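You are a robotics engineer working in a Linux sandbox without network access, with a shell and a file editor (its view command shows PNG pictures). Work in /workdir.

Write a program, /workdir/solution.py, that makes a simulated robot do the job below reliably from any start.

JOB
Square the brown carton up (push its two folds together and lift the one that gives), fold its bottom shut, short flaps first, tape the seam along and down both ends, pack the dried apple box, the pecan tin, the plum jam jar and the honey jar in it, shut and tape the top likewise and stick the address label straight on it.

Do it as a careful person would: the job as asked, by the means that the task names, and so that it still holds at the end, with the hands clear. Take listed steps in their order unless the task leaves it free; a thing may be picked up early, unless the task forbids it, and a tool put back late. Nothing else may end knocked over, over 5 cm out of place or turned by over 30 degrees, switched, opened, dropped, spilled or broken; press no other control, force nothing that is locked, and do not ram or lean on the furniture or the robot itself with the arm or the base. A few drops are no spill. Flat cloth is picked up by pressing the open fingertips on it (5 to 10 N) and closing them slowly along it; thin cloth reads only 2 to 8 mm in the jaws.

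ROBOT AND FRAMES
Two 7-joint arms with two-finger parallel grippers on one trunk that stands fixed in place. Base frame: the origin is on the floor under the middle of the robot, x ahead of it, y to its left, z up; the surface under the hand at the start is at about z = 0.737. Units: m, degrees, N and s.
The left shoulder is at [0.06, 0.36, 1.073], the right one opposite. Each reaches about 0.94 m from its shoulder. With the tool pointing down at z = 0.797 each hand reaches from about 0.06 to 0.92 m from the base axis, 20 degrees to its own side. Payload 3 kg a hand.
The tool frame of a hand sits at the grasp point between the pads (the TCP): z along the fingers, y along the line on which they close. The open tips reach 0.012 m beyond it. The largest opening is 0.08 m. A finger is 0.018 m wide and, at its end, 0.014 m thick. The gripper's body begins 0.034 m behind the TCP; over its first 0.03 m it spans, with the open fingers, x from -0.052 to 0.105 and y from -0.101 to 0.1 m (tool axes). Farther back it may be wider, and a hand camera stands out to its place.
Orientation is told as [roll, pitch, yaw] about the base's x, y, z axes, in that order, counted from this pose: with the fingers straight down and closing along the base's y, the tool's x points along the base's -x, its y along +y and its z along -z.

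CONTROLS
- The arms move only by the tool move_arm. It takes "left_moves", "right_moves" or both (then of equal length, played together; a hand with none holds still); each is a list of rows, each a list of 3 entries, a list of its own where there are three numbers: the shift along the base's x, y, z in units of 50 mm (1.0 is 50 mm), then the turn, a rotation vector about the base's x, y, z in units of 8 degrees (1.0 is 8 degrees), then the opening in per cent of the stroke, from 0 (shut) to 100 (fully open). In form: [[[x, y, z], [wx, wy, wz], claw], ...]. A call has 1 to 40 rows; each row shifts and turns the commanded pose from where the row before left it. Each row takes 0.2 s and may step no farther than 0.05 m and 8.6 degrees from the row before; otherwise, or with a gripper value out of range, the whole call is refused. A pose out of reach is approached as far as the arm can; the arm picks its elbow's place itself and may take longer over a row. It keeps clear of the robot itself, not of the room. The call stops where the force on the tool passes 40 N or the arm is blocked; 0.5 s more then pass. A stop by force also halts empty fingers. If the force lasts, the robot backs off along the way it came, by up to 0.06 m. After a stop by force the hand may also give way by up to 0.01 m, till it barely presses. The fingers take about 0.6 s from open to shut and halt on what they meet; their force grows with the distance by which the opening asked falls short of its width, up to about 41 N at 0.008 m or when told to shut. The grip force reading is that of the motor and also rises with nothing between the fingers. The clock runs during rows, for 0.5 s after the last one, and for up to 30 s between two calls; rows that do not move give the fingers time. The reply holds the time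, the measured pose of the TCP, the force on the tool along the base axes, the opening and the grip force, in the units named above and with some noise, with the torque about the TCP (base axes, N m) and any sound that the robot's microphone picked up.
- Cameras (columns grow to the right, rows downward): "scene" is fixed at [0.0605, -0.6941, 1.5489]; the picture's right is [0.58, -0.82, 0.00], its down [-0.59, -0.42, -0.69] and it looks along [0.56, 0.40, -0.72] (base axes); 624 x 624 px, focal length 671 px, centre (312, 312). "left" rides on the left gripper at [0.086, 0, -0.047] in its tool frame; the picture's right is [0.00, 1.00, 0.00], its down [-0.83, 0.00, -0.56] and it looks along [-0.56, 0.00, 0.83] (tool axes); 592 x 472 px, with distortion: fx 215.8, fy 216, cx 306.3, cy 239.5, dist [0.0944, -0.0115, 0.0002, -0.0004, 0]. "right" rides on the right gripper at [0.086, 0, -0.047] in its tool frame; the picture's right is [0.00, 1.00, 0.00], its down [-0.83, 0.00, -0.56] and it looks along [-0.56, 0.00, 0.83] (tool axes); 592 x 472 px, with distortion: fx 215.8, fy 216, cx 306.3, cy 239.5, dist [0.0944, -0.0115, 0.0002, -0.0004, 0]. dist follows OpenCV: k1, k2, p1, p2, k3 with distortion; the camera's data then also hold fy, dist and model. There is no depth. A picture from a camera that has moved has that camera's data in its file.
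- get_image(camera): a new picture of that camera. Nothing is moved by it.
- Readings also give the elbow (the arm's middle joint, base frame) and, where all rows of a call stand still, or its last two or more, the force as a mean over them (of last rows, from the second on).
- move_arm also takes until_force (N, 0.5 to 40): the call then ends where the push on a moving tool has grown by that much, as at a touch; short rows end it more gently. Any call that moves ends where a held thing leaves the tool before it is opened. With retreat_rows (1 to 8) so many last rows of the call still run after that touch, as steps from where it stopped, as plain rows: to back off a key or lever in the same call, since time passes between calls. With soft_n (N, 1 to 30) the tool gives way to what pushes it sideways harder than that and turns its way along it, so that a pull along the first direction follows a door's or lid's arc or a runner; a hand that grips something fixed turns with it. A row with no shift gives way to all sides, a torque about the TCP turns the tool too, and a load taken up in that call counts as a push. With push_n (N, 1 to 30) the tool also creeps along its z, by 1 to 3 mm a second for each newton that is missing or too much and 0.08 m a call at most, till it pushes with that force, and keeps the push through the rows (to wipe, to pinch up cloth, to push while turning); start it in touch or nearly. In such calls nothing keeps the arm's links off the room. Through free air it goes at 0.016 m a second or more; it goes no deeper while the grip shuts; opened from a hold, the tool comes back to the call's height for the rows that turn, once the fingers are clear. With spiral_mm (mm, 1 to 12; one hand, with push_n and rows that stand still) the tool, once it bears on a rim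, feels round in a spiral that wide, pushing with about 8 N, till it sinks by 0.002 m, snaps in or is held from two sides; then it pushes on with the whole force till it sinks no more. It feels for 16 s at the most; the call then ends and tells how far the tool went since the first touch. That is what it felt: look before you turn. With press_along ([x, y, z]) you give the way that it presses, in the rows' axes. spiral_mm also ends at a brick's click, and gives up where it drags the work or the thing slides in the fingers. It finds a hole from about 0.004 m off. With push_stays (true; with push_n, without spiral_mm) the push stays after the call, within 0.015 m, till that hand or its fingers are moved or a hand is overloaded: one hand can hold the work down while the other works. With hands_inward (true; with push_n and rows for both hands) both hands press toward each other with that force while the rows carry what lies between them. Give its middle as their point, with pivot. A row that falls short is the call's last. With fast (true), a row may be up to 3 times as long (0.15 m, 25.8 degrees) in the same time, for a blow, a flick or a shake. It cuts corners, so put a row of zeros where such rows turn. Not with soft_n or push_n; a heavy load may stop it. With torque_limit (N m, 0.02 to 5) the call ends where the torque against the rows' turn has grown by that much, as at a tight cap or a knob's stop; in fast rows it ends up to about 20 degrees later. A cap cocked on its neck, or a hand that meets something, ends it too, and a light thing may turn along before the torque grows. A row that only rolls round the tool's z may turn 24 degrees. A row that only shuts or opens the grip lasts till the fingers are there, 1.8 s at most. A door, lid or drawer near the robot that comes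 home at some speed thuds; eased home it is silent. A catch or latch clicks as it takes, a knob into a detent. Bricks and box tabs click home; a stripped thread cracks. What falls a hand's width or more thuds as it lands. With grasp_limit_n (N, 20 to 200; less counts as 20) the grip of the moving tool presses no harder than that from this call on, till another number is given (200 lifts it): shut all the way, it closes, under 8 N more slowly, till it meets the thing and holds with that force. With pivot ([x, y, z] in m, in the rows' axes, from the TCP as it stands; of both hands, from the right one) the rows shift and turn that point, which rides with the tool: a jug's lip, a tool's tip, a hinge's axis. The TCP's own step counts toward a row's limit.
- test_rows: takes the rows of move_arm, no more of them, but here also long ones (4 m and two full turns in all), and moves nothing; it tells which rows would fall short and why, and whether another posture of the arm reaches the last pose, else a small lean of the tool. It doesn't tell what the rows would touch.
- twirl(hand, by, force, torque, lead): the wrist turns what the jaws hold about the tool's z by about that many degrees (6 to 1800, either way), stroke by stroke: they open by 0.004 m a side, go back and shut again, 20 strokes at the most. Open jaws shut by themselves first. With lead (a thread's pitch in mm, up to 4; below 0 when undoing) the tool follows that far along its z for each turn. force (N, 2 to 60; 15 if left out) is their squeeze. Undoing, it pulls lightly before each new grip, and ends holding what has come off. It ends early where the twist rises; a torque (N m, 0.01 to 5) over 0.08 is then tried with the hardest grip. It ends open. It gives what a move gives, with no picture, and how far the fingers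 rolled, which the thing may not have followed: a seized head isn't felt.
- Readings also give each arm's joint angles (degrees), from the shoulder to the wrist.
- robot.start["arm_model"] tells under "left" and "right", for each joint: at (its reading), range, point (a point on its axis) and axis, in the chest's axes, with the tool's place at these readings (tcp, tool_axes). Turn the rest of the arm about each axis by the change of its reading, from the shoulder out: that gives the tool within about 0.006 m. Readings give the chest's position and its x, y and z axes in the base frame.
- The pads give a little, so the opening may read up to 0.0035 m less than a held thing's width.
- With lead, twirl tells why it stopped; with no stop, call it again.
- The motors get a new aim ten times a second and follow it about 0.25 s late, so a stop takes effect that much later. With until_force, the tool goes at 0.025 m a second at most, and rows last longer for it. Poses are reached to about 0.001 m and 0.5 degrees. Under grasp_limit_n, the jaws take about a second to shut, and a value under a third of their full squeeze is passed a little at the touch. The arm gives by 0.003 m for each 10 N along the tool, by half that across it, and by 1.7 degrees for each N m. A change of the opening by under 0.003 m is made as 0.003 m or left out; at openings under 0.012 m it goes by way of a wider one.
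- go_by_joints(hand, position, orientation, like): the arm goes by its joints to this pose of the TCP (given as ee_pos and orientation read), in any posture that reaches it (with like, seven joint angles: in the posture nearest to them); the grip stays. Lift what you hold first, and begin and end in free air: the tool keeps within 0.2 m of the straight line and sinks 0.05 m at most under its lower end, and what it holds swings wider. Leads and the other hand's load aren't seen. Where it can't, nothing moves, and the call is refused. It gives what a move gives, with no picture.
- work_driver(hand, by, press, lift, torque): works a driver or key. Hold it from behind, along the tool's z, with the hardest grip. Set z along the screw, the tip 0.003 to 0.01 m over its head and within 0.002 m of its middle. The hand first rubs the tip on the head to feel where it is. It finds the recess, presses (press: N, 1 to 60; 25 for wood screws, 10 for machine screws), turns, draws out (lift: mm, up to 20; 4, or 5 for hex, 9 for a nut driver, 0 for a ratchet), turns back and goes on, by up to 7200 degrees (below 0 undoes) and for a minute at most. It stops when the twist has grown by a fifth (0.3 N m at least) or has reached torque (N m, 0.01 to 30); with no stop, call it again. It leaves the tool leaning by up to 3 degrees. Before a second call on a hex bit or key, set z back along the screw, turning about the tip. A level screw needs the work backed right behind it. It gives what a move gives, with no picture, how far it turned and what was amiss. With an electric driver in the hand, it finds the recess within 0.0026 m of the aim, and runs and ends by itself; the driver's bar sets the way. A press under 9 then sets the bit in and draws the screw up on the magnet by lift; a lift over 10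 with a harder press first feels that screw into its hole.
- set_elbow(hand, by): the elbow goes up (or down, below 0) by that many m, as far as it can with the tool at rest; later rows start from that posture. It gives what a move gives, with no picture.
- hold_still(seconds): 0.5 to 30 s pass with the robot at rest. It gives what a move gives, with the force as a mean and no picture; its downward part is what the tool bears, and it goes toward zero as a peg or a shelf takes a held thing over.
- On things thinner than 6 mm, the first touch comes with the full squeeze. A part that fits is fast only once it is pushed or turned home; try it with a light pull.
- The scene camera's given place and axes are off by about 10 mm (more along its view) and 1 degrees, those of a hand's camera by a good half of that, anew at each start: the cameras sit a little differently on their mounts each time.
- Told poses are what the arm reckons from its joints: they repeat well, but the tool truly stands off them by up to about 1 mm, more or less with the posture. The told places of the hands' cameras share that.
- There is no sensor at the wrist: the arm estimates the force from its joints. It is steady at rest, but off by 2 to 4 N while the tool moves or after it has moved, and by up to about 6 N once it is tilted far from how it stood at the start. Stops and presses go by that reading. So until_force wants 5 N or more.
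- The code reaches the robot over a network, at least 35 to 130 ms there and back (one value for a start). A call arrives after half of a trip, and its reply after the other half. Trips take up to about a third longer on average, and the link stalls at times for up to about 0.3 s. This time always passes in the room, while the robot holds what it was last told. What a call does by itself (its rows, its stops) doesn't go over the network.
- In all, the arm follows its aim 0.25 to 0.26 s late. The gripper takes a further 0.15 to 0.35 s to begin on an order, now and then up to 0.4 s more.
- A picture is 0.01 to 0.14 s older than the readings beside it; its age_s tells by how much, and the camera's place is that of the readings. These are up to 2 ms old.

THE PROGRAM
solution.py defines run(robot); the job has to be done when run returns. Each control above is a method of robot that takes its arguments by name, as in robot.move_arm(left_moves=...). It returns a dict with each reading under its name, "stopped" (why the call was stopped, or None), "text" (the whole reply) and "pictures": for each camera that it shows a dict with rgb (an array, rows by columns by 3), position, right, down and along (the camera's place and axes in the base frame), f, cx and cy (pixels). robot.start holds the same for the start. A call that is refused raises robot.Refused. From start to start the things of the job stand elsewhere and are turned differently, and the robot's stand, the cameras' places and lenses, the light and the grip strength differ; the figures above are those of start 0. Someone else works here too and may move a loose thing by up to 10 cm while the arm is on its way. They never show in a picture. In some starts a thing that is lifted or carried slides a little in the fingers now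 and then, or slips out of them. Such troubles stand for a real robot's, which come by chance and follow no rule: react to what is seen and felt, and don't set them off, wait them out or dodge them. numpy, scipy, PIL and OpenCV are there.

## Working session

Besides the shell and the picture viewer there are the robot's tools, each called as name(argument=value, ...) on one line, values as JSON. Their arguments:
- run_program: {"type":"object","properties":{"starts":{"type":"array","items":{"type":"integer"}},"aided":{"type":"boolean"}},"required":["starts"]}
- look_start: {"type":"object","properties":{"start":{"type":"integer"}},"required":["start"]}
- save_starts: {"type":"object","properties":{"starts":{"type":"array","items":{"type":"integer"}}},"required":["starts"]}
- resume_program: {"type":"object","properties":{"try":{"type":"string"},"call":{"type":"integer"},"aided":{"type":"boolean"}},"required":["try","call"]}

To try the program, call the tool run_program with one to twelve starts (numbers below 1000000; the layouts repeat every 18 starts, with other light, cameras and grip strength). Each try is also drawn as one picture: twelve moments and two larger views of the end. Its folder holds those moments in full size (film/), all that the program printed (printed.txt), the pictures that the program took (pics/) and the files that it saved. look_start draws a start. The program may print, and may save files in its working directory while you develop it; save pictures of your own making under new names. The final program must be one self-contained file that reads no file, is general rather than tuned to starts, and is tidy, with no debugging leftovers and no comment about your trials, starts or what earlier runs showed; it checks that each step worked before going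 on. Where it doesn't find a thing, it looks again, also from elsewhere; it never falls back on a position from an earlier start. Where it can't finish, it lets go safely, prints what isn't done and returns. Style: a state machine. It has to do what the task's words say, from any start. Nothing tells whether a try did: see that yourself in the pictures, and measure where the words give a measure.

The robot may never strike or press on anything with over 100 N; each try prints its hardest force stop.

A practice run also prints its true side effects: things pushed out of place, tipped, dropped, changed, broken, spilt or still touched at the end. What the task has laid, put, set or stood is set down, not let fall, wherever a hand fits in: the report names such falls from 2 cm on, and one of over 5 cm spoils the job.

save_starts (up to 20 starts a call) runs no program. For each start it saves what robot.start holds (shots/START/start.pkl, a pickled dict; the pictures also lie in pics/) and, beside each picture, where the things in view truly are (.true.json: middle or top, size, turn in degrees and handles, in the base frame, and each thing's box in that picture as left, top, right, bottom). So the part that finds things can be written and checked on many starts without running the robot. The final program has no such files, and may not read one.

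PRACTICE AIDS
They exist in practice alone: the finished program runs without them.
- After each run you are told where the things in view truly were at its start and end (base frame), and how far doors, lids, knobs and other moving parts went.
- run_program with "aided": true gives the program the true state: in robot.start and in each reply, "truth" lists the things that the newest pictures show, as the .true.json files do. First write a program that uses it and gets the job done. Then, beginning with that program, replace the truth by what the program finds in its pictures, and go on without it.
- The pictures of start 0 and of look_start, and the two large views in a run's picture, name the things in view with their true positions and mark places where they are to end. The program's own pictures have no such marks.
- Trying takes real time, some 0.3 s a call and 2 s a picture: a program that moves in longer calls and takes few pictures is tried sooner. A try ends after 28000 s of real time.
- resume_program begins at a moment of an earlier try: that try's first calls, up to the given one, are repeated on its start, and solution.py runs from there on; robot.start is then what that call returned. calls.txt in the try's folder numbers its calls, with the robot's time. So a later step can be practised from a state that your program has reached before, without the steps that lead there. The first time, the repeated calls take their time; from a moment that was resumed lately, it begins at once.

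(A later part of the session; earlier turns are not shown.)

```bash
cd /workdir && sed -n 1,400p src/i_job.py | grep -v '#DEV'
```

```text
# --------------------------------------------------------------------------- the job

class Job(Worker):
    """A state machine: each state does one step, checks it and names the state that follows."""

    STEPS = {
        "survey": "find the things",
        "lay_out": "make room for the carton",
        "square": "square the carton up",
        "stand": "stand it bottom up",
        "fold_bottom_short": "fold the bottom's short flaps",
        "turn": "turn it for taping",
        "fold_bottom_long": "fold the bottom's long flaps",
        "tape_bottom": "tape the bottom",
        "flip": "turn it upright",
        "splay": "open it for packing",
        "pack": "pack the goods",
        "check_packed": "see that they are all in",
        "fold_top_short": "fold the top's short flaps",
        "fold_top_long": "fold the top's long flaps",
        "line_up": "line it up for taping",
        "tape_top": "tape the top",
        "label": "lay the label on",
        "press_label": "press the label down",
    }
    MOST_VISITS = {"lay_out": 14, "square": 12, "tape_bottom": 14, "pack": 30, "check_packed": 10, "tape_top": 14}

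    def __init__(self, robot):
        super().__init__(robot)
        self.squaring, self.closing = squaring_sweep(), closing_sweep()
        self.spot = self.squared = self.gun_place = None
        self.shear, self.bends, self.rightings = 2, 0, dict.fromkeys(JAR_LEAN, 0)
        self.visits = dict.fromkeys(self.STEPS, 0)

    def run(self, state="survey"):
        while state != "done":
            self.visits[state] += 1
            try:
                if self.visits[state] > self.MOST_VISITS.get(state, 5):
                    return self.give_up(state)
                if self.held:
                    raise Trouble("a hand is not free")
                state = getattr(self, state)()
            except (Trouble, ValueError) as trouble:
                print(f"Trying to {self.STEPS[state]}: {trouble}")
                self.recover()
        self.park(*HANDS)
        print("The carton is packed, taped and labelled.")

    def recover(self):
        """Back both hands off, put down what they still hold and take them out of the way."""
        for action, hand in itertools.product((self.back_off, self.clear_away), HANDS):
            try:
                action(hand)
            except Trouble as trouble:
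                print(f"Backing off: {trouble}")

    def back_off(self, hand):
        place, axes = self.arms.pose(hand)
        if hand not in self.held and self.arms.claw[hand] == 0:
            self.arms.grip(hand, 40, grasp_limit_n=200)
        if place[2] < self.room.table + 0.25:
            self.arms.move({hand: [(place - 0.03 * axes[:, 2] + 0.01 * Z, axes)]}, 0.015)

    def clear_away(self, hand):
        if hand in self.held:
            self.arms.grip(hand, 0)
            if self.arms.opening(hand) > 0.015:
                self.put(hand, self.held[hand][1].pose)
            else:
                name, found, _ = self.release(hand)
                below = [*self.arms.pose(hand)[0][:2], found.yaw]
                self.room.things[name] = Found(found.shape, below, self.room.table, 0)
        self.park(hand)

    def give_up(self, state):
        self.recover()
        left = list(self.STEPS)[list(self.STEPS).index(state):]
        print("Not done: " + "; ".join(self.STEPS[step] for step in left))

    # ---- getting ready

    def survey(self):
        """Find the flat carton, calibrate the cameras on it, feel the table's height and map the things."""
        views = self.overview()
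        probes = [(np.vstack([frame(0.37, 0.235, 0.01, 3), frame(0.2, 0.1, 0.01, 2)]), "card", 0.5),
                  (frame(0.45, 0.315, 0, 3), "not card", 0.5)]
        poses = grid(span(0.62, 0.26, 0.02), span(-0.25, 0.4, 0.02), span(-90, 48, 6))
        flat = lying_carton(2)
        pose, _ = fit(views, lambda x: placed(flat, x, USUAL_TABLE), search(views, probes, poses, USUAL_TABLE)[0],
                      (0.02, 0.02, 5), "card", reaches=(14, 8))
        middle = vec(min(pose[0], 0.62), pose[1], USUAL_TABLE)
        for angles in ((75, 25), (0, 38), (-75, 25)):
            views += self.look(middle, 0.43, right=angles)
        for aside, angles in ((0.05, (-100, 30)), (0.03, (-50, 40)), (0.15, (10, 25))):
            views += self.look(middle + Y * aside, 0.46, left=angles)
        self.map_room(views, pose, 0.01)
        self.feel_table()
        self.map_room(views, self.carton.pose, 0.0001)
        return "lay_out"

    def map_room(self, views, pose, table_slack):
        flat, left, right = lying_carton(2), *self.arms.cameras.values()

        def model(x):
            left.mount, right.mount = x[4:10], x[10:]
            return placed(flat, x, x[3])

        slack = [0.02, 0.02, 5, table_slack] + [0.005, 0.005, 0.01, 0.7, 0.7, 0.7] * 2
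        best, edges = fit(views, model, [*pose, self.room.table, *np.zeros(12)], slack, "card", reaches=(12, 6, 3, 3))
        model(best)
        if edges < 0.5:
            raise Trouble("the flat carton is not in view")
        self.room = Room(best[3], table_outline(views, best[3]))
        self.note_carton(flat, best)
        self.locate(LEAFLET, views[2:6])
        self.gun_place = self.locate(GUN, views[1:5])
        for name in (LABEL, *GOODS):
            self.locate(name, [views[0], views[5], views[7]])

    def feel_table(self):
        room = self.room
        places = room.places(0.02, 0.05) + Z * (room.table + TIP)
        places = places[np.argsort(np.linalg.norm(places - self.carton.origin, axis=1))]
        pose = next(((place, DOWN) for place in places if self.fits("right", (place, DOWN), 25, None) > 0.02), None)
        if pose is None:
            raise Trouble("there is no free place on the table")
        self.park("left")
        self.travel({"right": raised(pose, 0.03)}, claw=25)
        self.arms.move({"right": [raised(pose, 0.01)]}, 0.01)
        if not self.arms.move({"right": [raised(pose, -0.015)]}, 0.0015, until_force=8):
            raise Trouble("the table is not where it seemed to be")
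        self.arms.press("right", 10)
        room.table = self.arms.pose("right")[0][2] - TIP
        self.lift("right", 0.08)

    def best_spot(self, sweep, spots, cost):
        spare, in_way = self.room.margins(sweep, spots)
        return spots[np.argmax(20 * np.minimum(spare, 0.022) - 0.03 * in_way - cost)]

    def cut_off(self, name):
        """Whether the carton on the work spot would keep both hands from a thing that one can take now."""
        carton, found = self.carton, self.room.things[name]
        self.note_carton(upright(-52, 0, 0, 0), self.spot)
        later = any(self.grasps(name, found, hand) for hand in HANDS)
        self.room.things[CARTON] = carton
        return not later and any(self.grasps(name, found, hand, room=-0.003) for hand in HANDS)

    def make_room(self, *uses):
        """Move the goods out of the room that sweeps need at their spots, and from where they would be cut off."""
        room = self.room
        uses += (hand_points(GUN_GRASP), [room.things[GUN].pose]),
        self.reserved = np.vstack([placed([points], spot, room.table)[0] for points, spots in uses for spot in spots])
        for _ in range(6):
            middle = np.mean([room.things[name].origin for name in (LABEL, *GOODS) if name in room.things], 0)
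            views = self.look(middle, 0.42, left=(-30, 12))
            gaps = {name: distance(self.reserved, self.locate(name, views).blocks[0]).min() for name in GOODS}
            if not any([self.shift_good(name) for name in reversed(GOODS) if gaps[name] < 0.006 or self.cut_off(name)]):
                break
        if min(gaps.values()) < 0:
            raise Trouble("the goods cannot be moved out of the way")

    def lay_out(self):
        """Choose where to work, clear that room and slide the flat carton there."""
        self.see_carton(lambda: lying_carton(2), [()], ())
        here = self.carton.pose
        spots = grid(span(0.58, 0.14, 0.01), span(-0.22, 0.22, 0.01), span(5, 25, 2.5))
        self.spot = self.best_spot(self.closing, spots, 0.002 * np.abs(spots[:, 2] - 5))
        spots = grid(span(here[0], 0.14, 0.02), span(here[1], 0.16, 0.02), span(here[2], 35, 5))
        good_enough = self.room.margins(self.squaring, here[None])[0][0] > 0.012 - 0.003 * self.visits["lay_out"]
        there = here if good_enough else self.best_spot(
            self.squaring, spots, np.linalg.norm((spots - here) * (1, 1, 0.004), axis=1))
        self.squared = Frame(there, 0).moved(SQUARED_AT).pose
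        self.make_room((solid_points(lying_carton(2)), np.linspace(here, there, 5)[1:]), (self.squaring.points, [there]),
                       (solid_points([block(0.25, 0.18, 0)]), np.linspace(self.squared, self.spot, 9)),
                       (self.closing.points, [self.spot]))
        if norm(there - here) == 0:
            return "square"
        self.park("left")
        self.slide("right", self.carton, (vec(-0.015, 0, 0.027), tool(-Z, -Y)), there, 12, 100)
        self.note_carton(lying_carton(2), there)
        return "lay_out"

    # ---- squaring

    def square(self):
        """Open the flat tube, then bend it past square, so that it springs back to square."""
        self.shear, = self.see_carton(lying_carton, [(shear,) for shear in (self.shear, 2, 20, 45, 70, 90)], [6])
        if self.shear > 88.5 - self.bends:
            return "stand"
        if self.shear < 6 and norm((self.carton.moved(SQUARED_AT).pose - self.squared)[:2]) > 0.025:
            return "lay_out"
        flat = self.carton.moved(WIDTH / 2 * (1 - cos(self.shear)))
        if self.shear < 70:
            shift = np.clip(flat.local(self.squared)[0] - SQUARED_AT + SQUARE_SHIFT, 0.01, SQUARE_SHIFT)
            self.open_tube(flat, shift)
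            self.bend_tube(flat, shift, stopped=True)
        else:
            shift = 0.007
            self.park("left")
            self.travel({"right": raised(flat(fold_lift(self.shear - 3, 0, 35, shift))[0], 0.03)}, claw=50)
            self.arms.move({"right": flat(fold_lift(self.shear, 0, 35, shift))}, 0.01)
            self.bend_tube(flat, shift, stopped=False)
        self.shear = 90
        return "square"

    def bend_tube(self, flat, shift, stopped):
        """Lead the upper right fold over to the left, pressing the tube on the table.

        Where the left hand stops the tube from sliding, it moves up the wall to stay there until past square.
        """
        def lead(shear, gap=0.002):
            paths = {"right": flat(raised(fold_lift(shear, 0.001, 35, shift), -depth))}
            if stopped and shear < 115:
                paths["left"] = flat(fold_stop(46, shift - gap, shear, 0.06))
            arms.move(paths, 0.01, touching=True)

        arms = self.arms
        depth = arms.press("right", 22 if stopped else 16)
        if stopped:
            arms.move({"left": flat(*(fold_stop(lean, shift - 0.011, self.shear, rise)
                                      for lean, rise in ((23, 0), (25, 0.025), (46, 0.06))))}, 0.01)
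            depth -= 0.0015
            lead(85)
            depth += arms.press("right", 15)
        lead(95)
        depth += arms.press("right", 17) - 0.001
        with contextlib.suppress(FellShort):
            lead(112, 0.04)
        self.note_carton(lying_carton(90), flat.moved(SQUARED_AT + shift - SQUARE_SHIFT).pose)
        self.park("left")
        arms.move({"right": flat(raised(fold_lift(125, 0.001, 35, shift), -0.026))}, 0.01)
        arms.press("right", 12)
        self.bends += 1
        arms.wait(6)
        arms.move({"right": flat(*(fold_lift(shear, -0.003, 35, shift) for shear in range(125, 74, -10)))}, 0.012,
                  touching=True)
        self.lift("right", 0.05)

    def open_tube(self, flat, shift):
        """Push the two folds together and lift the one that gives."""
        def fold(*stages, step):
            self.arms.move({"right": flat(*(fold_lift(*stage) for stage in stages))}, step)

        def stop(share):
            return fold_stop(np.interp(self.shear, (30, 40, 60, 77), (3, 5, 16, 23)), share * shift, self.shear)

        first = fold_lift(2, -0.015, 15)
        if self.shear > 6:
            first = fold_lift(self.shear, 0, np.clip(self.shear - 10, 15, 35), 0.02)
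        goals = dict(zip(HANDS, flat(stop(0), first)))
        self.travel({hand: raised(goal, 0.06) for hand, goal in goals.items()}, claw=50)
        self.arms.move({hand: [goal] for hand, goal in goals.items()}, 0.02)
        if self.shear <= 6:
            fold((2, 0.011, 15), step=0.003)
            fold((6, 0.013, 15), (10, 0.015, 15), step=0.005)
        elif self.shear < 30:
            fold((self.shear, 0.007, 15), step=0.005)
        if self.shear < 20:
            fold((20, 0.005, 15), step=0.01)
        rise = 0
        for shear, share in ((30, 0), (40, 0.375), (50, 0.75), (60, 1), (69, 1), (77, 1)):
            self.shear = max(shear, self.shear)
            poses = flat(stop(share), raised(fold_lift(self.shear, 0.001, min(35, self.shear - 8), share * shift), rise))
            self.arms.move({hand: [pose] for hand, pose in zip(HANDS, poses)}, 0.01)
            rise += max(0, self.arms.force("right")[2] - 16) / 4000

    def turn_in_clamp(self, clamp_pose, angle, lift, claw):
        """Clamp the carton between both hands, lift it, turn it about their line and set it down."""
        squeeze = {"push_n": 10, "hands_inward": True, "touching": True}
        self.reach_across(clamp_pose("left", 0))
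        self.approach(claw=claw, **{hand: raised(clamp_pose(hand, 0, 0, 0.035), 0.06) for hand in HANDS})
        self.both(clamp_pose, [(0, 0.04, 0.012), (0, 0, 0.012)], step=0.02)
        self.arms.raise_elbows(HANDS)
        self.both(clamp_pose, [(0,)], step=0.004)
        self.both(clamp_pose, [(0,)] * 8, **squeeze)
        turns = np.linspace(0, angle, angle // 8 + 2)
        with contextlib.suppress(FellShort):
            self.both(clamp_pose, [(0, 0.006), *((turned, lift) for turned in turns), (angle, 0.008)], step=0.025, **squeeze)
        self.both(clamp_pose, [(angle, 0.001)], step=0.003, **squeeze)
        self.both(clamp_pose, [(angle, 0.001, 0.02)], step=0.01)
        self.both(clamp_pose, [(angle, 0.05, 0.02), (angle, 0.07, 0.04)])

    def stand(self):
        def tube(standing, shear):
            return bottom_up(0, 0, 0, shear) if standing > 0.5 else lying_carton(shear)

        expected = int(self.carton.shape.size[2] > 0.2)
        if self.see_carton(tube, [(expected, 90), (1 - expected, 90)], (0.01, 3))[0] > 0.5:
            return "fold_bottom_short"
        self.turn_in_clamp(stand_clamp, 90, 0.014, 35)
        self.note_carton(bottom_up(0, 0, 0), self.carton.pose)
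        return "stand"

    # ---- the bottom

    def fold_bottom_short(self):
        """Fold both short flaps well past level and hold them, so that they stay down."""
        self.see_carton(bottom_up, [(0, 0, 0, 90), (0, 0, 70, 90)], (2, 2, 2, 3))
        self.approach(claw=100, **{hand: short_pair(hand, -10, 0.12) for hand in HANDS})
        self.both(short_pair, [(-12, 0.06)], step=0.02)
        self.both(short_pair, [(angle, 0.05) for angle in range(10, 116, 15)], step=0.015)
        self.both(short_pair, [(130, 0.045), (145, 0.042)], step=0.01)
        self.arms.wait(15)
        self.both(short_pair, [(125, 0.045), (100, 0.05), (70, 0.05), (10, 0.125)], step=0.02)
        return "turn"

    def turn(self):
        """Take a long flap and swing the carton to the work spot, with its seam pointing ahead."""
        if self.see_carton(bottom_up, [(0, 0, 87, 90), (0, 0, 0, 90)], (2, 2, 2, 3))[2] < 70:
            return "fold_bottom_short"
        if norm((self.carton.pose - self.spot) * (1, 1, 0.002)) < 0.004 * self.visits["turn"]:
            return "fold_bottom_long"
        frames = [Frame(pose, self.room.table) for pose in np.linspace(self.carton.pose, self.spot, 20)]
        pinch = max((flap_pinch(-1, BOTTOM_HINGE, camera) for camera in (X, -X)),
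                    key=lambda pose: min(ease("right", *f(pose)[0]) for f in frames))
        self.park("left")
        self.approach(right=raised(pinch, 0.05), claw=40)
        self.go(right=[pinch], step=0.02)
        self.arms.grip("right", 0, grasp_limit_n=200)
        self.arms.move({"right": [f(pinch)[0] for f in frames]}, 0.02)
        self.arms.grip("right", 40)
        self.lift("right", 0.06)
        self.note_carton(bottom_up(0, 0, 87), self.spot)
        return "turn"

    def push_long_flaps(self, hinge, stages):
        self.both(long_push, [(hinge, *stage) for stage in stages], step=0.015)

    def fold_bottom_long(self):
        if self.visits["fold_bottom_long"] > 1:
            self.see_carton(bottom_up, [(0, 0, 87), (53, 53, 87)], (6, 6, 2))
        self.approach(claw=100, **{hand: long_push(hand, BOTTOM_HINGE, -25, 0.12) for hand in HANDS})
        for angle in (-10, 10, 20, 30, 40):
            self.push_long_flaps(BOTTOM_HINGE, [(angle, 0.07)])
        self.push_long_flaps(BOTTOM_HINGE, [(50, 0.055), (65, 0.04), (80, 0.04), (90, 0.04)])
        self.set_long_flaps(BOTTOM_HINGE, 0.04)
        return "tape_bottom"

    def set_long_flaps(self, hinge, radius):
        """Hold the long flaps shut for a while, so that they spring back less."""
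        self.push_long_flaps(hinge, [(94, radius)])
        self.arms.wait(10)
        self.push_long_flaps(hinge, [(80, radius), (60, radius), (40, radius), (0, 0.08), (-25, 0.12)])

    def tape_bottom(self):
        return self.tape(BOTTOM_HINGE + BOARD / 2, lambda right, left: bottom_up(right, left, 88),
                         "fold_bottom_long", "tape_bottom", "flip")

    # ---- taping

    def tape(self, top, model, before, again, after):
        """Tape a seam unless it is taped, and lay the gun back as it lay; returns the state that follows."""
        flaps = min(self.see_carton(model, [(53, 53), (90, 90), (0, 0)], (6, 6)))
        taped, lost = self.visits[again] > 1 and self.tape_is_on(top), not self.room.things[GUN].trust
        if flaps < 35 and not taped:
            return before
        gun, place = self.locate(GUN), self.gun_place
        if gun.shape is STANDING_GUN:
            self.lay_gun_over(gun)
            return again
        astray = norm((gun.pose - place.pose)[:2]) + abs(wrap(gun.yaw - place.yaw)) / 600 > 0.025
        if taped and not (lost or astray or gun.shape is OVERTURNED_GUN):
            return after
        self.take(GUN, "right", gun_grasp)
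        _, taken, _ = self.held["right"]
        moved_by_others = norm(taken.origin - gun.origin) > 0.03 and not (lost or astray)
        if moved_by_others:
            self.gun_place = taken
        if taken.shape is OVERTURNED_GUN:
            self.turn_gun_over()
        elif not taped:
            self.approach(right=gun_pose(0.155, top + 0.1, 97))
            grasp = self.see_held_gun()
            try:
                self.lay_tape(top, grasp)
            finally:
                self.withdraw_gun(top)
            self.note_carton(model(90, 90), self.carton.pose)
        self.park("left")
        self.put("right", self.gun_place.pose)
        return again

    def lay_gun_over(self, gun):
        """Take the standing gun by the top of its roll and tip it onto its side plate."""
        path = gun(*((Y * 0.026 + rot(X, -tip) @ vec(0, -0.026, 0.102), rot(X, -tip) @ DOWN) for tip in range(0, 51, 10)))
        self.make_way("right")
        self.travel({"right": raised(path[0], 0.04)}, claw=100)
        self.arms.move({"right": path[:1]}, 0.01)
        self.arms.grip("right", 0, grasp_limit_n=20)
        self.arms.move({"right": path}, 0.01)
        self.arms.grip("right", 100, grasp_limit_n=200)
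        self.arms.move({"right": [backed(path[-1], 0.06)]}, 0.005)
        gun.trust = 0

    def turn_gun_over(self):
        """Hold the gun nose down; the left hand takes the handle's end, turns it round and hands it back."""
        def level(place):
            return place, tool(heading(bearing(place - SHOULDER["right"]) + 55), Z)
```

```bash
cd /workdir && sed -n 400,764p src/i_job.py | grep -v '#DEV'; cat src/g_arms.py | grep -v '#DEV'
```

```text
            return place, tool(heading(bearing(place - SHOULDER["right"]) + 55), Z)

        def hand_over(giver, taker, pose):
            arms.move({taker: [pose]}, 0.008)
            arms.grip(taker, 0)
            if abs(arms.opening(taker) - 0.022) > 0.005:
                raise Trouble(f"the {taker} hand has missed the tape gun's handle")
            arms.grip(giver, 70)
            arms.move({giver: [backed(arms.pose(giver), 0.05 if giver == "left" else 0.11)]}, 0.02)

        arms, room = self.arms, self.room
        places = [place for place in room.places(0.02, 0.09) + Z * (room.table + 0.38)
                  if min(ease("right", *level(place)), reach("left", place + 0.14 * Z, DOWN)) > 0.02]
        place, axes = level(max(places, key=lambda p: room.clearance(p[None] - 0.3 * Z, room.things)))
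        before, after = ((place + 0.079 * Z, tool(-Z, side * axes[:, 2])) for side in (1, -1))
        self.travel({"right": (place, axes)})
        self.travel({"left": raised(before, 0.05)}, claw=70)
        hand_over("right", "left", before)
        arms.move({"left": blend("left", before, after)})
        hand_over("left", "right", (place - 0.012 * Z, axes))
        self.held["right"] = GUN, self.gun_place, GUN_GRASP

    def see_held_gun(self):
        """The grasp as the left camera shows it: the gun may have slid or pivoted between the pads."""
        place, axes = self.arms.pose("right")
        _, found, _ = self.held["right"]

        def grasp(x):
            return GUN_GRASP[0] + vec(x[0], 0, x[1]), rot(Y, x[2]) @ GUN_GRASP[1]

        views = [self.look(place - 0.13 * axes[:, 0], 0.3, left=(self.carton.yaw - yaw, 70))[0] for yaw in (90, 50)]
        best, edges = fit(views, lambda x: [in_tool(part, grasp(x)) @ axes.T + place for part in found.shape.solid],
                          np.zeros(3), (0.01, 0.003, 2), "orange red", "not orange red", (20, 10, 5, 3))
        self.held["right"] = GUN, found, grasp(best)
        if edges < 0.25 or norm(best / (0.02, 0.01, 6)) > 1:
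            raise Trouble("the tape gun has slid in the fingers")
        return self.held["right"][2]

    def lay_tape(self, top, grasp):
        """Up the far end, along the seam and down the near end, then tilt the gun to cut."""
        arms, carton, end = self.arms, self.carton, HALF_LENGTH
        flattest = max((33, 37, 39, 41), key=lambda slope: min(
            0.004, ease("right", *carton(gun_pose(-0.143, top - 0.012, slope, grasp))[0])))

        def roll(stages, step):
            self.go(right=[rolling(x, top + z, facing, max(slope, flattest), grasp) for x, z, facing, slope in stages],
                    step=step, touching=True)
            if arms.opening("right") > 0.026:
                raise Trouble("the tape gun has caught on the carton")

        def hold(pose_of, force):
            self.approach(left=pose_of(top, 0.07), claw=100)
            self.go(left=[pose_of(top, 0)], step=0.01)
            arms.press("left", force)

        def meet_wall(expected, z, facing, slope):
            """Close in on an end until the wrist gives; returns where its wall is."""
            free = arms.pose("right")[1]
            for x in expected + cos(facing) * np.arange(0.009, -0.012, -0.0025):
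                roll([(x, z, facing, slope)], 0.004)
                if abs(rotvec(arms.pose("right")[1] @ free.T) @ carton.axes[:, 1]) > 0.55:
                    return self.roller()[0] - cos(facing) * (ROLLER_RADIUS + 0.0012)
            raise Trouble("the roller did not meet the carton's end")

        hold(seam_hold, 25)
        self.go(right=[gun_pose(0.147, top + z, 97, grasp) for z in (0.02, -0.046)], step=0.02)
        roll([(end + 0.018, -0.046, 0, 97)], 0.004)
        far = meet_wall(end, -0.046, 0, 97)
        near = far - 2 * end + 0.002
        roll([(far, 0, 0, 97)], 0.01)
        roll([(far, 0, 20, 88), (far, 0.001, 50, 78), (far, 0.003, 70, 75), (far - 0.005, 0.005, 90, 75)], 0.012)
        if not self.go(right=[gun_pose(far - 0.005, top, 75, grasp)], step=0.001, until_force=7):
            raise Trouble("the roller did not meet the flaps")
        higher = self.roller()[2] + 0.001 - ROLLER_RADIUS - top
        grasp[0][0] -= 0.7 * higher
        roll([(0.11, 0, 90, 75), (0.08, 0, 90, 85), (0.05, 0, 90, 95), (0.02, 0, 90, 100)], 0.008)
        self.go(left=[seam_hold(top, 0.035)], step=0.02)
        self.go(left=[(vec(-0.05, 0.15, top + 0.07), seam_hold(top, 0)[1])])
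        hold(edge_hold, 20)
        roll([(x, 0, 90, slope) for x, slope in np.linspace((0.02, 100), (-0.1, 40), 11)], 0.025)
        roll([(near + 0.004, 0, 90, 40), (near - 0.005, 0.005, 120, 40), (near - 0.011, 0.002, 150, 38),
              (near - 0.013, -0.012, 180, 35)], 0.008)
        near = meet_wall(near, -0.012, 180, 35)
        roll([(near, -0.043, 180, 33)], 0.008)
        arms.heard = ""
        for slope in range(42, 58, 3):
            roll([(near, -0.043, 180, slope)], 0.02)
            if "snap" in arms.heard:
                break

    def roller(self):
        """Where the held gun's roller is, in the carton's frame."""
        place, axes = self.arms.pose("right")
        return self.carton.local(place + axes @ in_tool(ROLLER, self.held["right"][2]))

    def withdraw_gun(self, top):
        """Take the gun off the carton, and only then the hand that holds the carton down."""
        (x, _, z), grasp = self.roller(), self.held["right"][2]
        clear = np.clip(np.sign(x), -0.155, 0.148) if z < top + 0.005 else x
        place, axes = self.arms.pose("right")
        self.arms.move({"right": [(place + self.carton.axes @ vec(np.clip(clear - x, -0.012, 0.02), 0, 0.004), axes)]}, 0.015)
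        slopes = (55, 80) if x < 0 else (97, 97)
        self.go(right=[gun_pose(clear, max(z, top + rise), slope, grasp) for rise, slope in zip((0.02, 0.07), slopes)],
                step=0.015)
        self.lift("left", 0.08)

    def tape_is_on(self, top):
        """Whether tape stands out from the card on both flaps all along the seam, and down both ends."""
        carton, ends = self.carton, (-HALF_LENGTH, HALF_LENGTH)
        views = [self.look(carton.at(x, 0, top), 0.22, right=(carton.yaw + yaw, 35))[0] for x, yaw in zip(ends, (0, 170))]

        def contrast(view, points):
            beside = points + np.sign(points) * Y * 0.045
            hue = hues(cv2.blur(view.rgb, (3, 3)))
            on, off = (view.lookup(hue, view.project(carton.origin + p @ carton.axes.T)) for p in (points, beside))
            return np.linalg.norm(on - off, axis=1)

        seam = np.maximum(*(contrast(view, grid(span(0, 0.1, 0.02), (-0.011, 0.011), [top])) for view in views))
        tabs = [contrast(view, grid([x], (-0.008, 0.008), top - vec(0.022, 0.028, 0.034))) for view, x in zip(views, ends)]
        return min(np.percentile(part, 15) for part in (seam, *tabs)) > 0.13

    def flip(self):
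        """Turn the carton over, unless its dark inside shows already."""
        views = self.look_at_carton(BOTTOM_HINGE)
        self.see_carton(lambda: bottom_up(90, 90, 90), [()], (), views)
        top, = placed([grid(span(0, 0.1, 0.02), span(0, 0.06, 0.02), [BOTTOM_HINGE])], self.carton.pose, self.room.table)
        if np.mean([view.lookup(view.mask("dark"), view.project(top)) for view in views]) > 0.3:
            return "splay"
        self.make_room((self.closing.points, [self.carton.pose]))
        self.see_carton(lambda: bottom_up(90, 90, 90), [()], ())
        self.turn_in_clamp(flip_clamp, 180, 0.05, 60)
        self.note_carton(upright(*OPEN), self.carton.moved(FLIP_SHIFT).pose)
        return "flip"

    # ---- packing

    def see_top_flaps(self):
        """The angles of the top's right, left, far and near flap."""
        guesses = [(right, left, far, near) for far, near in ((0, 0), (0, 78), (78, 78)) for right, left in ((-52, 0), (0, 0))]
        return self.see_carton(upright, guesses + [(-52, 53, 85, 85), (53, 53, 85, 85)], (8, 4, 4, 4))

    def splay(self):
        """Bend the right flap out of the hand's way while the left hand steadies the carton."""
        self.see_top_flaps()
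        self.approach(left=flap_brace(0, 0.05), claw=40)
        self.go(left=[flap_brace(0)], step=0.02)
        self.arms.grip("left", 0, grasp_limit_n=200)
        self.go(left=[flap_brace(4)])
        self.approach(right=splay_push(7, 0.125, 12), claw=100)
        self.go(right=[splay_push(14, 0.06, 12), splay_push(0, 0.06, 12), splay_push(-15, 0.06, 12)], step=0.02)
        self.go(right=[splay_push(angle, 0.06) for angle in (-30, -45, -60, -75, -85)], step=0.02)
        self.arms.wait(6)
        self.go(right=[splay_push(angle, 0.06) for angle in (-60, -40, -25)] + [splay_push(-25, 0.14)], step=0.02)
        self.go(left=[flap_brace(0)])
        self.arms.grip("left", 40)
        self.go(left=[flap_brace(0, 0.06)])
        self.packing, self.reserved = True, self.reserved[:0]
        self.note_carton(upright(-52, 0, 0, 0), self.carton.pose)
        return "pack" if self.see_top_flaps()[0] < -35 else "splay"

    def pack(self):
        """Pack the next of the goods. A tipped jar is stood up first, and what has slipped into the carton is taken out."""
        name = GOODS[len(self.packed)]

        def choose(found):
            for grasp in self.grasps(name, found, "right", "packing", room=0):
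                return grasp
            raise Trouble(f"the right hand cannot take the {name} where it is")

        found = self.locate(name)
        if is_tipped(name, found) and self.rightings[name] < 6:
            self.rightings[name] += 1
            if self.right_jar(name):
                return "pack"
        if self.is_inside(found.origin) or not self.grasps(name, found, "right", "packing"):
            if self.shift_good(name, "packing"):
                return "pack"
            if self.is_inside(found.origin):
                print(f"The {name} stays in the carton as it fell.")
                return self.count_packed(name)
            raise Trouble(f"no hand can take the {name}")
        self.see_top_flaps()
        grasp = self.take(name, "right", choose)
        if is_tipped(name, self.held["right"][1]):
            print(f"The {name} could not be stood up and is packed as it lies.")
        if name in JAR_LEAN:
            self.pack_jar(1 if name == JAM else -1, JAR_LEAN[name], grasp[0][2])
        else:
            self.pack_box(-1 if name == APPLES else 1, grasp[0][2])
        return "check_packed"

    def check_packed(self):
        name = GOODS[len(self.packed)]
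        for along, away in ((0, 0.3), (0.06, 0.36), (-0.06, 0.36)):
            views = self.look(self.carton.at(along, 0, 0), away, right=(self.carton.yaw - 90, 5))
            found = self.match(name, views, self.carton.origin)
            if found.trust > 0.45 and self.is_inside(found.origin):
                self.room.things[name] = found
                return self.count_packed(name)
        return "pack"

    def count_packed(self, name):
        self.packed.append(name)
        self.packing = len(self.packed) < len(GOODS)
        return "pack" if self.packing else "fold_top_short"

    def lower_gently(self, pose):
        if self.go(right=[pose], step=0.005, until_force=15):
            self.go(right=[raised(pose, 0.2)], step=0.02)
            raise Trouble("something lies in the way in the carton")

    def pack_box(self, end, height):
        """Set the box down as near its end of the carton as the hand gets, then push it the rest."""
        along, lean, push_lean = (0.019, 0, 8) if end > 0 else (0.026, 12, 0)
        floor = height + 0.013
        self.approach(right=box_slot(end, along - 0.016, 0.245, lean))
        self.go(right=[box_slot(end, along - 0.016, floor + 0.05, lean)], step=0.016)
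        self.lower_gently(box_slot(end, along - 0.016, floor + 0.012, lean))
        self.go(right=[box_slot(end, along, floor + z, lean) for z in (0.005, 0)], step=0.015)
        self.release("right", 85)
        behind = by_tips(*box_slot(end, along + TIP * sin(lean) - 0.045, 0.024, push_lean))
        self.go(right=[box_slot(end, along - 0.008, floor + 0.032, lean)], step=0.015)
        self.go(right=[raised(behind, height + 0.003)], claw=0)
        self.arms.grip("right", 0)
        self.go(right=[behind, box_slot(end, 0.008, 0.036, push_lean / 3)], step=0.008)
        for claw in (50, 100):
            self.arms.grip("right", claw)
        self.go(right=[box_slot(end, 0.013, 0.036)])
        self.go(right=[box_slot(end, 0, 0.045), box_slot(end, 0, 0.23)], claw=90)

    def pack_jar(self, side, lean, height):
        self.approach(right=jar_slot(side, lean, 0.265))
        self.go(right=[jar_slot(side, lean, height + 0.065)], step=0.016)
        self.lower_gently(jar_slot(side, lean, height + 0.015))
        self.go(right=[jar_slot(side, lean, max(0.038, height + 0.005))], step=0.005)
        self.release("right", 85)
        self.go(right=[jar_slot(side, lean, 0.24)])

    # ---- the top

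    def fold_top_short(self):
        for end in (-1, 1):
            self.see_top_flaps()
            self.park("left")
            self.approach(right=raised(short_push(end, -10, 0.085, 45), 0.06), claw=40)
            self.go(right=[short_push(end, -10, 0.085, 45)], step=0.03)
            for stage in ((10, 0.085, 45), (25, 0.085, 42), (40, 0.085, 40), (60, 0.07, 28), (75, 0.06, 10)):
                with contextlib.suppress(FellShort):
                    self.go(right=[short_push(end, *stage)], step=0.012)
            for stage in ((90, 0.05), (110, 0.04), (128, 0.04)):
                self.go(right=[short_push(end, *stage)], step=0.012)
            self.arms.wait(6)
            self.go(right=[short_push(end, *stage) for stage in ((100, 0.04), (80, 0.04), (50, 0.06), (20, 0.14))],
                    step=0.02)
        return "fold_top_long"

    def fold_top_long(self):
        """The right hand holds the short flaps down until the left flap lies over them, then folds its own."""
        def push(hand, *stages):
            self.go(**{hand: [long_push(hand, TOP_HINGE, *stage) for stage in stages]}, step=0.012)

        if min(self.see_top_flaps()[2:]) < 55:
            return "fold_top_short"
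        ready = long_push("left", TOP_HINGE, -25, 0.08, 88)
        self.reach_across(ready)
        self.approach(left=ready, claw=100)
        self.approach(right=short_hold(0.11), claw=100)
        self.go(right=[short_hold(0.04)])
        self.go(right=[short_hold(-0.004)], step=0.01)
        for angle, radius in ((0, 0.078), (15, 0.078), (30, 0.076), (42, 0.07)):
            push("left", (angle, radius, 88))
        place, axes = short_hold(0)
        self.go(right=[(place + vec(0, -0.01, 0.03), axes), (place + vec(0, -0.15, 0.13), axes)])
        push("left", (60, 0.062, 75), (80, 0.055, 60), (90, 0.052))
        self.arms.press("left", 20)
        self.approach(right=raised(long_push("right", TOP_HINGE, -75, 0.105, 75), 0.06))
        push("right", (-75, 0.105, 75), (-65, 0.075, 75))
        for pair in ((-45, -30), (-15, 0), (15, 30), (45, 60), (75, 90)):
            push("right", *((a, min(0.072, 0.09 - a * 0.00045), min(75, 110 - a * 0.6)) for a in pair))
        self.set_long_flaps(TOP_HINGE, 0.05)
        self.note_carton(upright(53, 53, 80, 80), self.carton.pose)
        return "line_up"

    def line_up(self):
        """Slide the carton back to the work spot if it has been pushed to where the tape gun cannot get round it."""
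        self.see_carton(lambda angle: upright(angle, angle, 85, 85), [(53,)], [6])
        (now, best), _ = self.room.margins(self.closing, np.array([self.carton.moved(-FLIP_SHIFT).pose, self.spot]))
        if now > min(0.003, best - 0.01 * self.visits["line_up"]):
            return "tape_top"
        spot = Frame(self.spot, 0).moved(FLIP_SHIFT).pose
        self.park("left")
        self.slide("right", self.carton, (Z * (TOP_HINGE + 0.012), DOWN), spot, 15, 100)
        self.note_carton(upright(53, 53, 80, 80), spot)
        return "line_up"

    def tape_top(self):
        return self.tape(TOP_HINGE + BOARD / 2, lambda right, left: upright(right, left, 85, 85),
                         "fold_top_long", "tape_top", "label")

    # ---- the label

    def label(self):
        feeder = self.room.things[LABEL]
        hand, camera = max(itertools.product(HANDS, (Y, -Y)), key=lambda way: min(
            self.fits(way[0], feeder(label_pinch(-0.04, 0.01, way[1]))[0], 50, LABEL),
            ease(way[0], *feeder(label_pinch(0, 0.03, way[1]))[0]),
            ease(way[0], *self.carton(label_lay(-0.02, 0.1, 50, way[1]))[0]), 0.03))
        views = [self.look(feeder.at(-0.02, 0, FEEDER_HEIGHT), 0.24, **{hand: (feeder.yaw + yaw, 30)})[0]
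                 for yaw in (35, -35)]
        feeder = self.locate(LABEL, views)

        def pinch(*stages, **options):
            self.arms.move({hand: feeder(*(label_pinch(*stage, camera) for stage in stages))}, **options)

        self.travel({hand: feeder(label_pinch(-0.04, 0.08, camera))[0]}, claw=50)
        pinch((-0.03, 0.01))
        pinch((0, 0.01), step=0.01)
        pinch((0.003, 0.017), claw=0, step=0.001, grasp_limit_n=20)
        self.arms.wait(0.5)
        pinch((0, 0.04), (-0.03, 0.07), step=0.01)
        pinch((-0.08, 0.16), step=0.02)
        self.arms.move({hand: blend(hand, self.arms.pose(hand), self.carton(label_lay(-0.014, 0.13, 55, camera))[0])}, 0.03)
        self.go(**{hand: [label_lay(0.061 - np.sqrt(0.109 ** 2 - height ** 2), height, lean, camera)
                          for height, lean in ((0.09, 53), (0.07, 50), (0.05, 46), (0.035, 44))]}, step=0.01)
        place, axes = label_lay(-0.046, 0.026, 42, camera)
        self.go(**{hand: [(place, axes)]}, step=0.004)
        up = axes[:, 1] * np.sign(axes[2, 1])
        self.go(**{hand: [(place + up * 0.006, axes)]}, claw=15, step=0.002, grasp_limit_n=200)
        self.go(**{hand: [(place + up * 0.02, axes)]}, claw=50, step=0.005)
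        self.go(**{hand: [(place + up * 0.02 - X * 0.035, axes)]}, step=0.004)
        self.go(**{hand: [(place + up * 0.02 + vec(-0.055, 0, 0.05), axes)]}, step=0.01)
        self.see_laid_label()
        return "press_label"

    def see_laid_label(self):
        middle = self.carton.at(0, 0.04, TOP_HINGE + BOARD / 2)
        places = grid(span(middle[0], 0.08, 0.01), span(middle[1], 0.08, 0.01), [0])
        for yaw in (0, 70, -70):
            found = LAID_LABEL.find(self.look(middle, 0.24, right=(self.carton.yaw + yaw, 15)), middle[2], places)
            if found.trust > SURE:
                return found
        raise Trouble("the label is not on the carton")

    def press_label(self):
        label = self.see_laid_label()
        for along in (0, 0.023, 0.046, -0.023, -0.046):
            pose, = label((vec(along, 0, TIP + 0.003), DOWN))
            self.travel({"right": raised(pose, 0.022)}, claw=35)
            self.arms.move({"right": [pose]}, 0.012)
            self.arms.press("right", 10)
            self.lift("right", 0.03)
        self.see_laid_label()
        return "done"


def run(robot):
    Job(robot).run()

# --------------------------------------------------------------------------- the arms

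HOME = {"left": (vec(0.37, 0.5, 1.1), DOWN), "right": (vec(0.39, -0.64, 1.1), DOWN)}
ELBOW_UP = [0, -4, 0, 128, 0, 55, 0]
MOST_ROWS = 40


class Arms:
    """Cuts paths of poses into rows, sends them and keeps the newest readings."""

    def __init__(self, robot):
        self.robot, self.reading = robot, dict(robot.start)
        self.cameras = {hand: Camera() for hand in HANDS}
        self.claw = dict.fromkeys(HANDS, 100)
        self.aim = {hand: self.pose(hand) for hand in HANDS}
        self.heard = ""

    def pose(self, hand):
        turn = Rotation.from_euler("xyz", self.reading[hand + "_orientation"], degrees=True)
        return vec(*self.reading[hand + "_ee_pos"]), turn.as_matrix() @ DOWN

    def force(self, hand):
        return vec(*self.reading[hand + "_force"])

    def opening(self, hand):
        return self.reading[hand + "_grip_width"]

    def call(self, control, **arguments):
        try:
            reply = getattr(self.robot, control)(**arguments)
        except self.robot.Refused as refusal:
            raise Trouble(f"{control} was refused: {refusal}") from refusal
        self.reading.update(reply)
        self.heard += " ".join(line for line in reply["text"].splitlines() if "heard" in line)
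        return reply

    def move(self, paths, step=0.04, claw=None, touching=False, **options):
        """Take each hand through its poses; returns whether a touch that was asked for ended the move.

        With touching, the path goes on from the last aim, so that a press is kept as it is.
        """
        here = {hand: self.aim[hand] if touching else self.pose(hand) for hand in paths}
        rows = {hand: [] for hand in paths}
        if claw is not None:
            self.claw.update(dict.fromkeys(paths, claw))
        for k in range(max(map(len, paths.values()))):
            there = {hand: path[min(k, len(path) - 1)] for hand, path in paths.items()}
            change = {h: (there[h][0] - here[h][0], rotvec(there[h][1] @ here[h][1].T)) for h in paths}
            count = 1 + int(max(max(norm(shift) / step, norm(turn) / 8.2) for shift, turn in change.values()))
            for hand, (shift, turn) in change.items():
                row = [(shift / count / 0.05).tolist(), (turn / count / 8).tolist(), float(self.claw[hand])]
                rows[hand] += [row] * count
            here = there
        self.aim.update(here)
        allowed = 0.03
        for first in range(0, max(map(len, rows.values())), MOST_ROWS):
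            part = {hand + "_moves": rows[hand][first:first + MOST_ROWS] for hand in paths}
            stopped = self.call("move_arm", **part, **options)["stopped"]
            if "out of reach" in self.reading["text"]:
                allowed = 0.01
            if stopped:
                self.aim.update({hand: self.pose(hand) for hand in paths})
                if "until_force" in options and "left the tool" not in stopped:
                    return True
                raise Trouble(stopped)
        for hand in paths:
            if norm(self.pose(hand)[0] - here[hand][0]) > allowed:
                self.aim.update({hand: self.pose(hand) for hand in paths})
                raise FellShort(f"the {hand} hand did not get where it was sent")
        return False

    def grip(self, hand, claw, **options):
        self.move({hand: [self.aim[hand]] * 2}, claw=claw, touching=True, **options)

    def press(self, hand, force):
        """Sink in small steps until the hand bears down with that force; returns how far its aim sank."""
        start = self.aim[hand][0][2]
        for _ in range(10):
            missing = force - self.force(hand)[2]
            if abs(missing) < 1 + force / 10:
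                return start - self.aim[hand][0][2]
            self.move({hand: [raised(self.aim[hand], -np.clip(missing / 3000, -0.004, 0.004))]}, touching=True)
        raise Trouble(f"the {hand} hand found nothing to press on")

    def wait(self, seconds):
        self.call("hold_still", seconds=seconds)

    def twisted(self, hand, degrees):
        joints = self.reading[hand + "_joint angles"]
        return max(abs(joints[2]), abs(joints[4])) > degrees

    def by_joints(self, hand, pose, posture):
        angles = Rotation.from_matrix(pose[1] @ DOWN).as_euler("xyz", degrees=True)
        self.call("go_by_joints", hand=hand, position=pose[0].tolist(), orientation=angles.tolist(), like=posture)
        self.aim[hand] = pose

    def raise_elbows(self, hands):
        """Bring elbows that have swung aside back up, away from the trunk and the table."""
        for hand in hands:
            arm = backed(self.pose(hand), WRIST)[0] - SHOULDER[hand]
            if abs(heading(bearing(arm) + 90) @ (self.reading[hand + "_elbow"] - SHOULDER[hand])) > 0.1:
                self.call("set_elbow", hand=hand, by=0.3)

    def view(self, hand):
        picture = self.call("get_image", camera=hand)["pictures"][hand]
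        return View(self.cameras[hand], picture, self.pose(hand), self.opening(hand))
```

```bash
cd /workdir && diff exp/src_093/d_things.py src/d_things.py; sed -n 1,60p src/d_things.py; cat tools/st.py; grep -n "def mask" -A32 src/c_vision.py
```

```text
73a74,77
> def jar_back(*along):
>     return np.vstack([grid(along, [sin(a) * JAR_RADIUS], [(1 + cos(a)) * JAR_RADIUS]) for a in range(-40, 41, 20)])
> 
> 
76,78d79
<     def back(*along):
<         return np.vstack([grid(along, [sin(a) * JAR_RADIUS], [(1 + cos(a)) * JAR_RADIUS]) for a in range(-40, 41, 20)])
< 
80c81
<     probes = [(back(0.011, 0.017, 0.024), colour, 0.28), (back(-0.02, -0.011, -0.002), colour + " paper cream", 0.14),
---
>     probes = [(jar_back(0.011, 0.017, 0.024), colour, 0.28), (jar_back(-0.02, -0.011, -0.002), colour + " paper cream", 0.14),
86a88,97
> def toward_lid(name, jar, views):
>     """The lying jar, the right way round: the jam's lid is redder than its body and the honey's is yellower."""
>     def like_lid(way):
>         band = way.origin + jar_back(0.018, 0.021, 0.024) @ way.axes.T
>         red, green, blue = sum(view.lookup(view.rgb * view.valid[..., None], view.project(band)).sum(0) for view in views)
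>         return red - blue if name == JAM else bearing((red - blue, green - blue))
> 
>     return max((Found(jar.shape, jar.pose + Z * turn, jar.origin[2], jar.trust) for turn in (0, 180)), key=like_lid)
> 
> 
120c131,132
<     """The label on its feeder; x points from its free end into the feeder."""
---
>     """The label on its dark grey feeder; x points from its free end into the feeder."""
>     around = frame(0.14, 0.1, FEEDER_HEIGHT)
122,123c134,135
<               (frame(0.14, 0.1, FEEDER_HEIGHT), "table dark card", 0.5)]
<     return Shape([block(0.115, 0.077, 0.001, z=FEEDER_HEIGHT)], probes, range(-72, 73, 6), "white", "table dark card",
---
>               (around[around[:, 0] > -0.03], "not paper card", 0.35), (around[around[:, 0] < -0.03], "not paper", 0.15)]
>     return Shape([block(0.115, 0.077, 0.001, z=FEEDER_HEIGHT)], probes, range(-72, 73, 6), "white", "not paper",

# --------------------------------------------------------------------------- the things

class Shape:
    """One way that a thing can rest: its solid, the blocks that bound it and the colours on and round it."""

    def __init__(self, solid, probes, turns, inner, outer="table", bounds=None):
        self.solid, self.probes, self.turns = solid, probes, turns
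        self.inner, self.outer, self.bounds = inner, outer, bounds or solid
        self.size = np.ptp(corners_of(solid), axis=0)

    def find(self, views, table, places):
        """The best match among the places (x, y, 0) on a table of that height."""
        first = scores(views, self.probes[:2], places, table)
        poses = (places[np.argsort(-first)[:500], None] + grid([0], [0], self.turns)).reshape(-1, 3)
        score, matches = scores(views, self.probes, poses, table), []
        while len(matches) < 4 and score.max() >= (0.45 if matches else 0):
            guess = poses[score.argmax()]
            pose, edges = fit(views, lambda p: placed(self.solid, p, table), guess, (0.01, 0.01, 8),
                              self.inner, self.outer)
            met = [scores(views, [probe], pose[None], table)[0] for probe in self.probes]
            weakest = min(share / probe[2] for share, probe in zip(met, self.probes) if probe[2] > 0.25)
            matches.append(Found(self, pose, table, (0.6 * sum(met) + 0.4 * edges) * min(1, 0.7 + weakest)))
            score[np.linalg.norm((poses - guess)[:, :2], axis=1) < 0.05] = 0
        return max(matches, key=lambda match: match.trust)


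class Frame:
    """A level frame on the table."""

    def __init__(self, pose, table):
        self.pose, self.yaw = vec(*pose[:3]), pose[2]
        self.origin, self.axes = vec(pose[0], pose[1], table), rot(Z, pose[2])

    def at(self, x, y, z):
        return self.origin + self.axes @ vec(x, y, z)

    def moved(self, along):
        return Frame([*self.at(along, 0, 0)[:2], self.yaw], self.origin[2])

    def __call__(self, *poses):
        """These tool poses, given in this frame, in the base frame."""
        return [(self.origin + self.axes @ place, self.axes @ axes) for place, axes in poses]

    def local(self, points):
        return (points - self.origin) @ self.axes


class Found(Frame):
    """Where a thing was seen, and how far the pictures bear that out (0 to 1)."""

    def __init__(self, shape, pose, table, trust):
        super().__init__(pose, table)
        self.shape, self.trust = shape, trust
        self.blocks = placed(shape.bounds, pose, table)


def box_shape(length, width, height, colour):
    probes = [(frame(length - 0.012, width - 0.008, height - 0.004), colour, 0.4),
              (grid(span(0, 0.04, 0.01), (-0.01, 0.01), [height / 2]), colour + " white", 0.3),
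"""offline access to a dev run: job(run,state,k), shots(run), view(job,shot), plan(job, extra point sets)"""
import glob,pickle,os,sys
_src=''.join(open(f).read() for f in sorted(glob.glob('/workdir/src/[a-z]_*.py')))
open('/tmp/all.py','w').write(_src)
exec(compile(_src,'/tmp/all.py','exec'))
def log(*a): print(*a)
class _R:
    start=pickle.load(open('/workdir/shots/0/start.pkl','rb')); Refused=KeyError
def job(run,state=None,k=-1):
    L=[l.split() for l in open('/workdir/runs/%s/states.txt'%run)]
    L=[l for l in L if state in (None,l[1])]
    j=Job(_R()); load(j,L[k][2]); return j
def shots(run):
    out={}
    with open('/workdir/runs/%s/shots.pkl'%run,'rb') as f:
        while True:
            try: s=pickle.load(f)
            except EOFError: return out
            s['pic']['rgb']=cv2.imdecode(s['pic']['rgb'],1); out[s['n']]=s
def view(j,s):
    FRESH.clear(); FRESH.update(s['T']); TR.update(s['T'])
    return View(j.arms.cameras[s['hand']],s['pic'],s['pose'],s['w'])
def draw(v,solids=(),pts=None,masks=None):
    im=np.ascontiguousarray(np.clip(v.rgb,0,255).astype(np.uint8))
    if masks: im[v.mask(masks)]=(255,0,255)
    for so in solids:
        for part in so:
            P=np.round(v.project(part)*16).astype(np.int32)
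            for r in P: cv2.polylines(im,[r],True,(0,255,0),1,cv2.LINE_AA,4)
            if part.shape[1]==4:
                for a,b in zip(*P): cv2.line(im,tuple(map(int,a)),tuple(map(int,b)),(0,255,0),1,cv2.LINE_AA,4)
    if pts is not None:
        for p in v.project(pts): cv2.circle(im,(int(p[0]),int(p[1])),1,(255,0,0),-1)
    return im
def sheet(ims,cols=3,scale=1.0,out='/workdir/view/m.png'):
    h,w=max(i.shape[0] for i in ims),max(i.shape[1] for i in ims)
    ims=[np.pad(i,((0,h-i.shape[0]),(0,w-i.shape[1]),(0,0))) for i in ims]
    ims+= [ims[0]*0]*(-len(ims)%cols)
    m=np.vstack([np.hstack(ims[i:i+cols]) for i in range(0,len(ims),cols)])
    cv2.imwrite(out,cv2.resize(m,None,fx=scale,fy=scale,interpolation=cv2.INTER_AREA if scale<1 else cv2.INTER_CUBIC)[...,::-1])
def plan(j,*sets):
    im=np.full((450,700,3),255,np.uint8)
    px=lambda p:np.stack([250-p[...,1]*500,(1.15-p[...,0])*500],-1).astype(np.int32)
    cv2.polylines(im,[px(j.room.top[0])],True,(0,0,0))
    for s,c in zip(sets,((255,0,0),(0,160,0),(0,0,255))):
        for p,q in zip(px(s),s):
            if q[2]-j.room.table<.08: cv2.circle(im,tuple(map(int,p)),1,c,-1)
    for n,f in j.room.things.items():
        for b in f.blocks: cv2.polylines(im,[cv2.convexHull(px(b.reshape(-1,3)))],True,(0,0,0))
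        cv2.putText(im,n[:5],tuple(map(int,px(f.origin))),0,.4,(0,0,0))
    return im
def dump(job): return ''
def calibrated(run):
    global log
    keep,log=log,lambda *a:0
    j=job(run,'survey'); S=shots(run); V=[view(j,s) for s in list(S.values())[:8]]
    T=list(S.values())[3]['T']; c=(vec(*T['brown carton']['centre'])+T['brown carton back wall']['centre'])/2
    j.room.table=TR['pecan tin']['foot_top_z'][0]; j.map_room(V,[c[0],c[1],T['brown carton']['yaw']],.0001); log=keep; return j
import json
def fshots(run):
    """pictures of any run as shots"""
    out={}
    for f in sorted(glob.glob('/workdir/runs/%s/pics/*.json'%run)):
        n,hand=f.split('/')[-1][:-5].split('_')
        if hand not in HANDS or int(n)==0: continue
        p=json.load(open(f)); p['rgb']=cv2.imread(f[:-5]+'.png')[...,::-1]
        A=Rotation.from_matrix(np.array([p[k] for k in ('right','down','along')]).T).as_matrix()@CAMERA_AXES.T
        out[int(n)]=dict(n=int(n),hand=hand,pic=p,pose=(vec(*p['position'])-A@CAMERA_AT,A),w=.08,T={})
    return out
def fjob(run,table,pose):
    j=Job(_R()); S=fshots(run); V=[view(j,s) for s in list(S.values())[:8]]
    j.room.table=table; j.map_room(V,pose,.0001); return j,S,V
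def parts(j,sw,p):
    room=j.room; f=Frame(p,room.table)
    print(vec(*p)*(1000,1000,1),'feet %.0f'%(-distance(f.origin+sw.feet@f.axes.T,room.top).max()*1000),'gaps',vec(*[g(*f(*ps)) for g,ps in sw.gaps])*1000,'clear',vec(*[room.clearance(f.origin+sw.points@f.axes.T,[n]) for n in (GUN,LABEL,LEAFLET)])*1000)
    for h,ps in sw.poses.items(): print('   ',h,_f([ease(h,*q) for q in f(*ps)],1000))
117:    def mask(self, names):
118-        """Pixels of any of the named colours; 'not' before them gives all others."""
119-        words = names.split()
120-        hit = np.any([self.colours[w] for w in words if w != "not"], axis=0)
121-        return self.valid & ~hit if words[0] == "not" else hit
122-
123-    def pose(self):
124-        mount = self.camera.mount
125-        return self.told_place + self.told_axes @ mount[:3], self.told_axes @ matrix(mount[3:])
126-
127-    def project(self, points):
128-        place, axes = self.pose()
129-        local = (points - place) @ axes
130-        return local[..., :2] / np.maximum(local[..., 2:], 0.01) * self.focal + self.centre
131-
132-    def cover(self, solid):
133-        """The pixels that the solid would cover."""
134-        image = np.zeros(self.size[::-1], np.uint8)
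135-        for part in solid:
136-            corners = np.round(16 * self.project(part.reshape(-1, 3))).astype(np.int32)
137-            cv2.fillConvexPoly(image, cv2.convexHull(corners), 1, shift=4)
138-        return image > 0
139-
140-    def lookup(self, image, pixels):
141-        """The image's values at these pixels, zero outside it."""
142-        x, y = np.moveaxis(np.rint(pixels).astype(np.int32), -1, 0)
143-        inside = (x >= 0) & (y >= 0) & (x < self.size[0]) & (y < self.size[1])
144-        return (image[y * inside, x * inside].T * inside.T).T
145-
146-
147-# --------------------------------------------------------------------------- model fitting
148-
149-def corners_of(solid):
```

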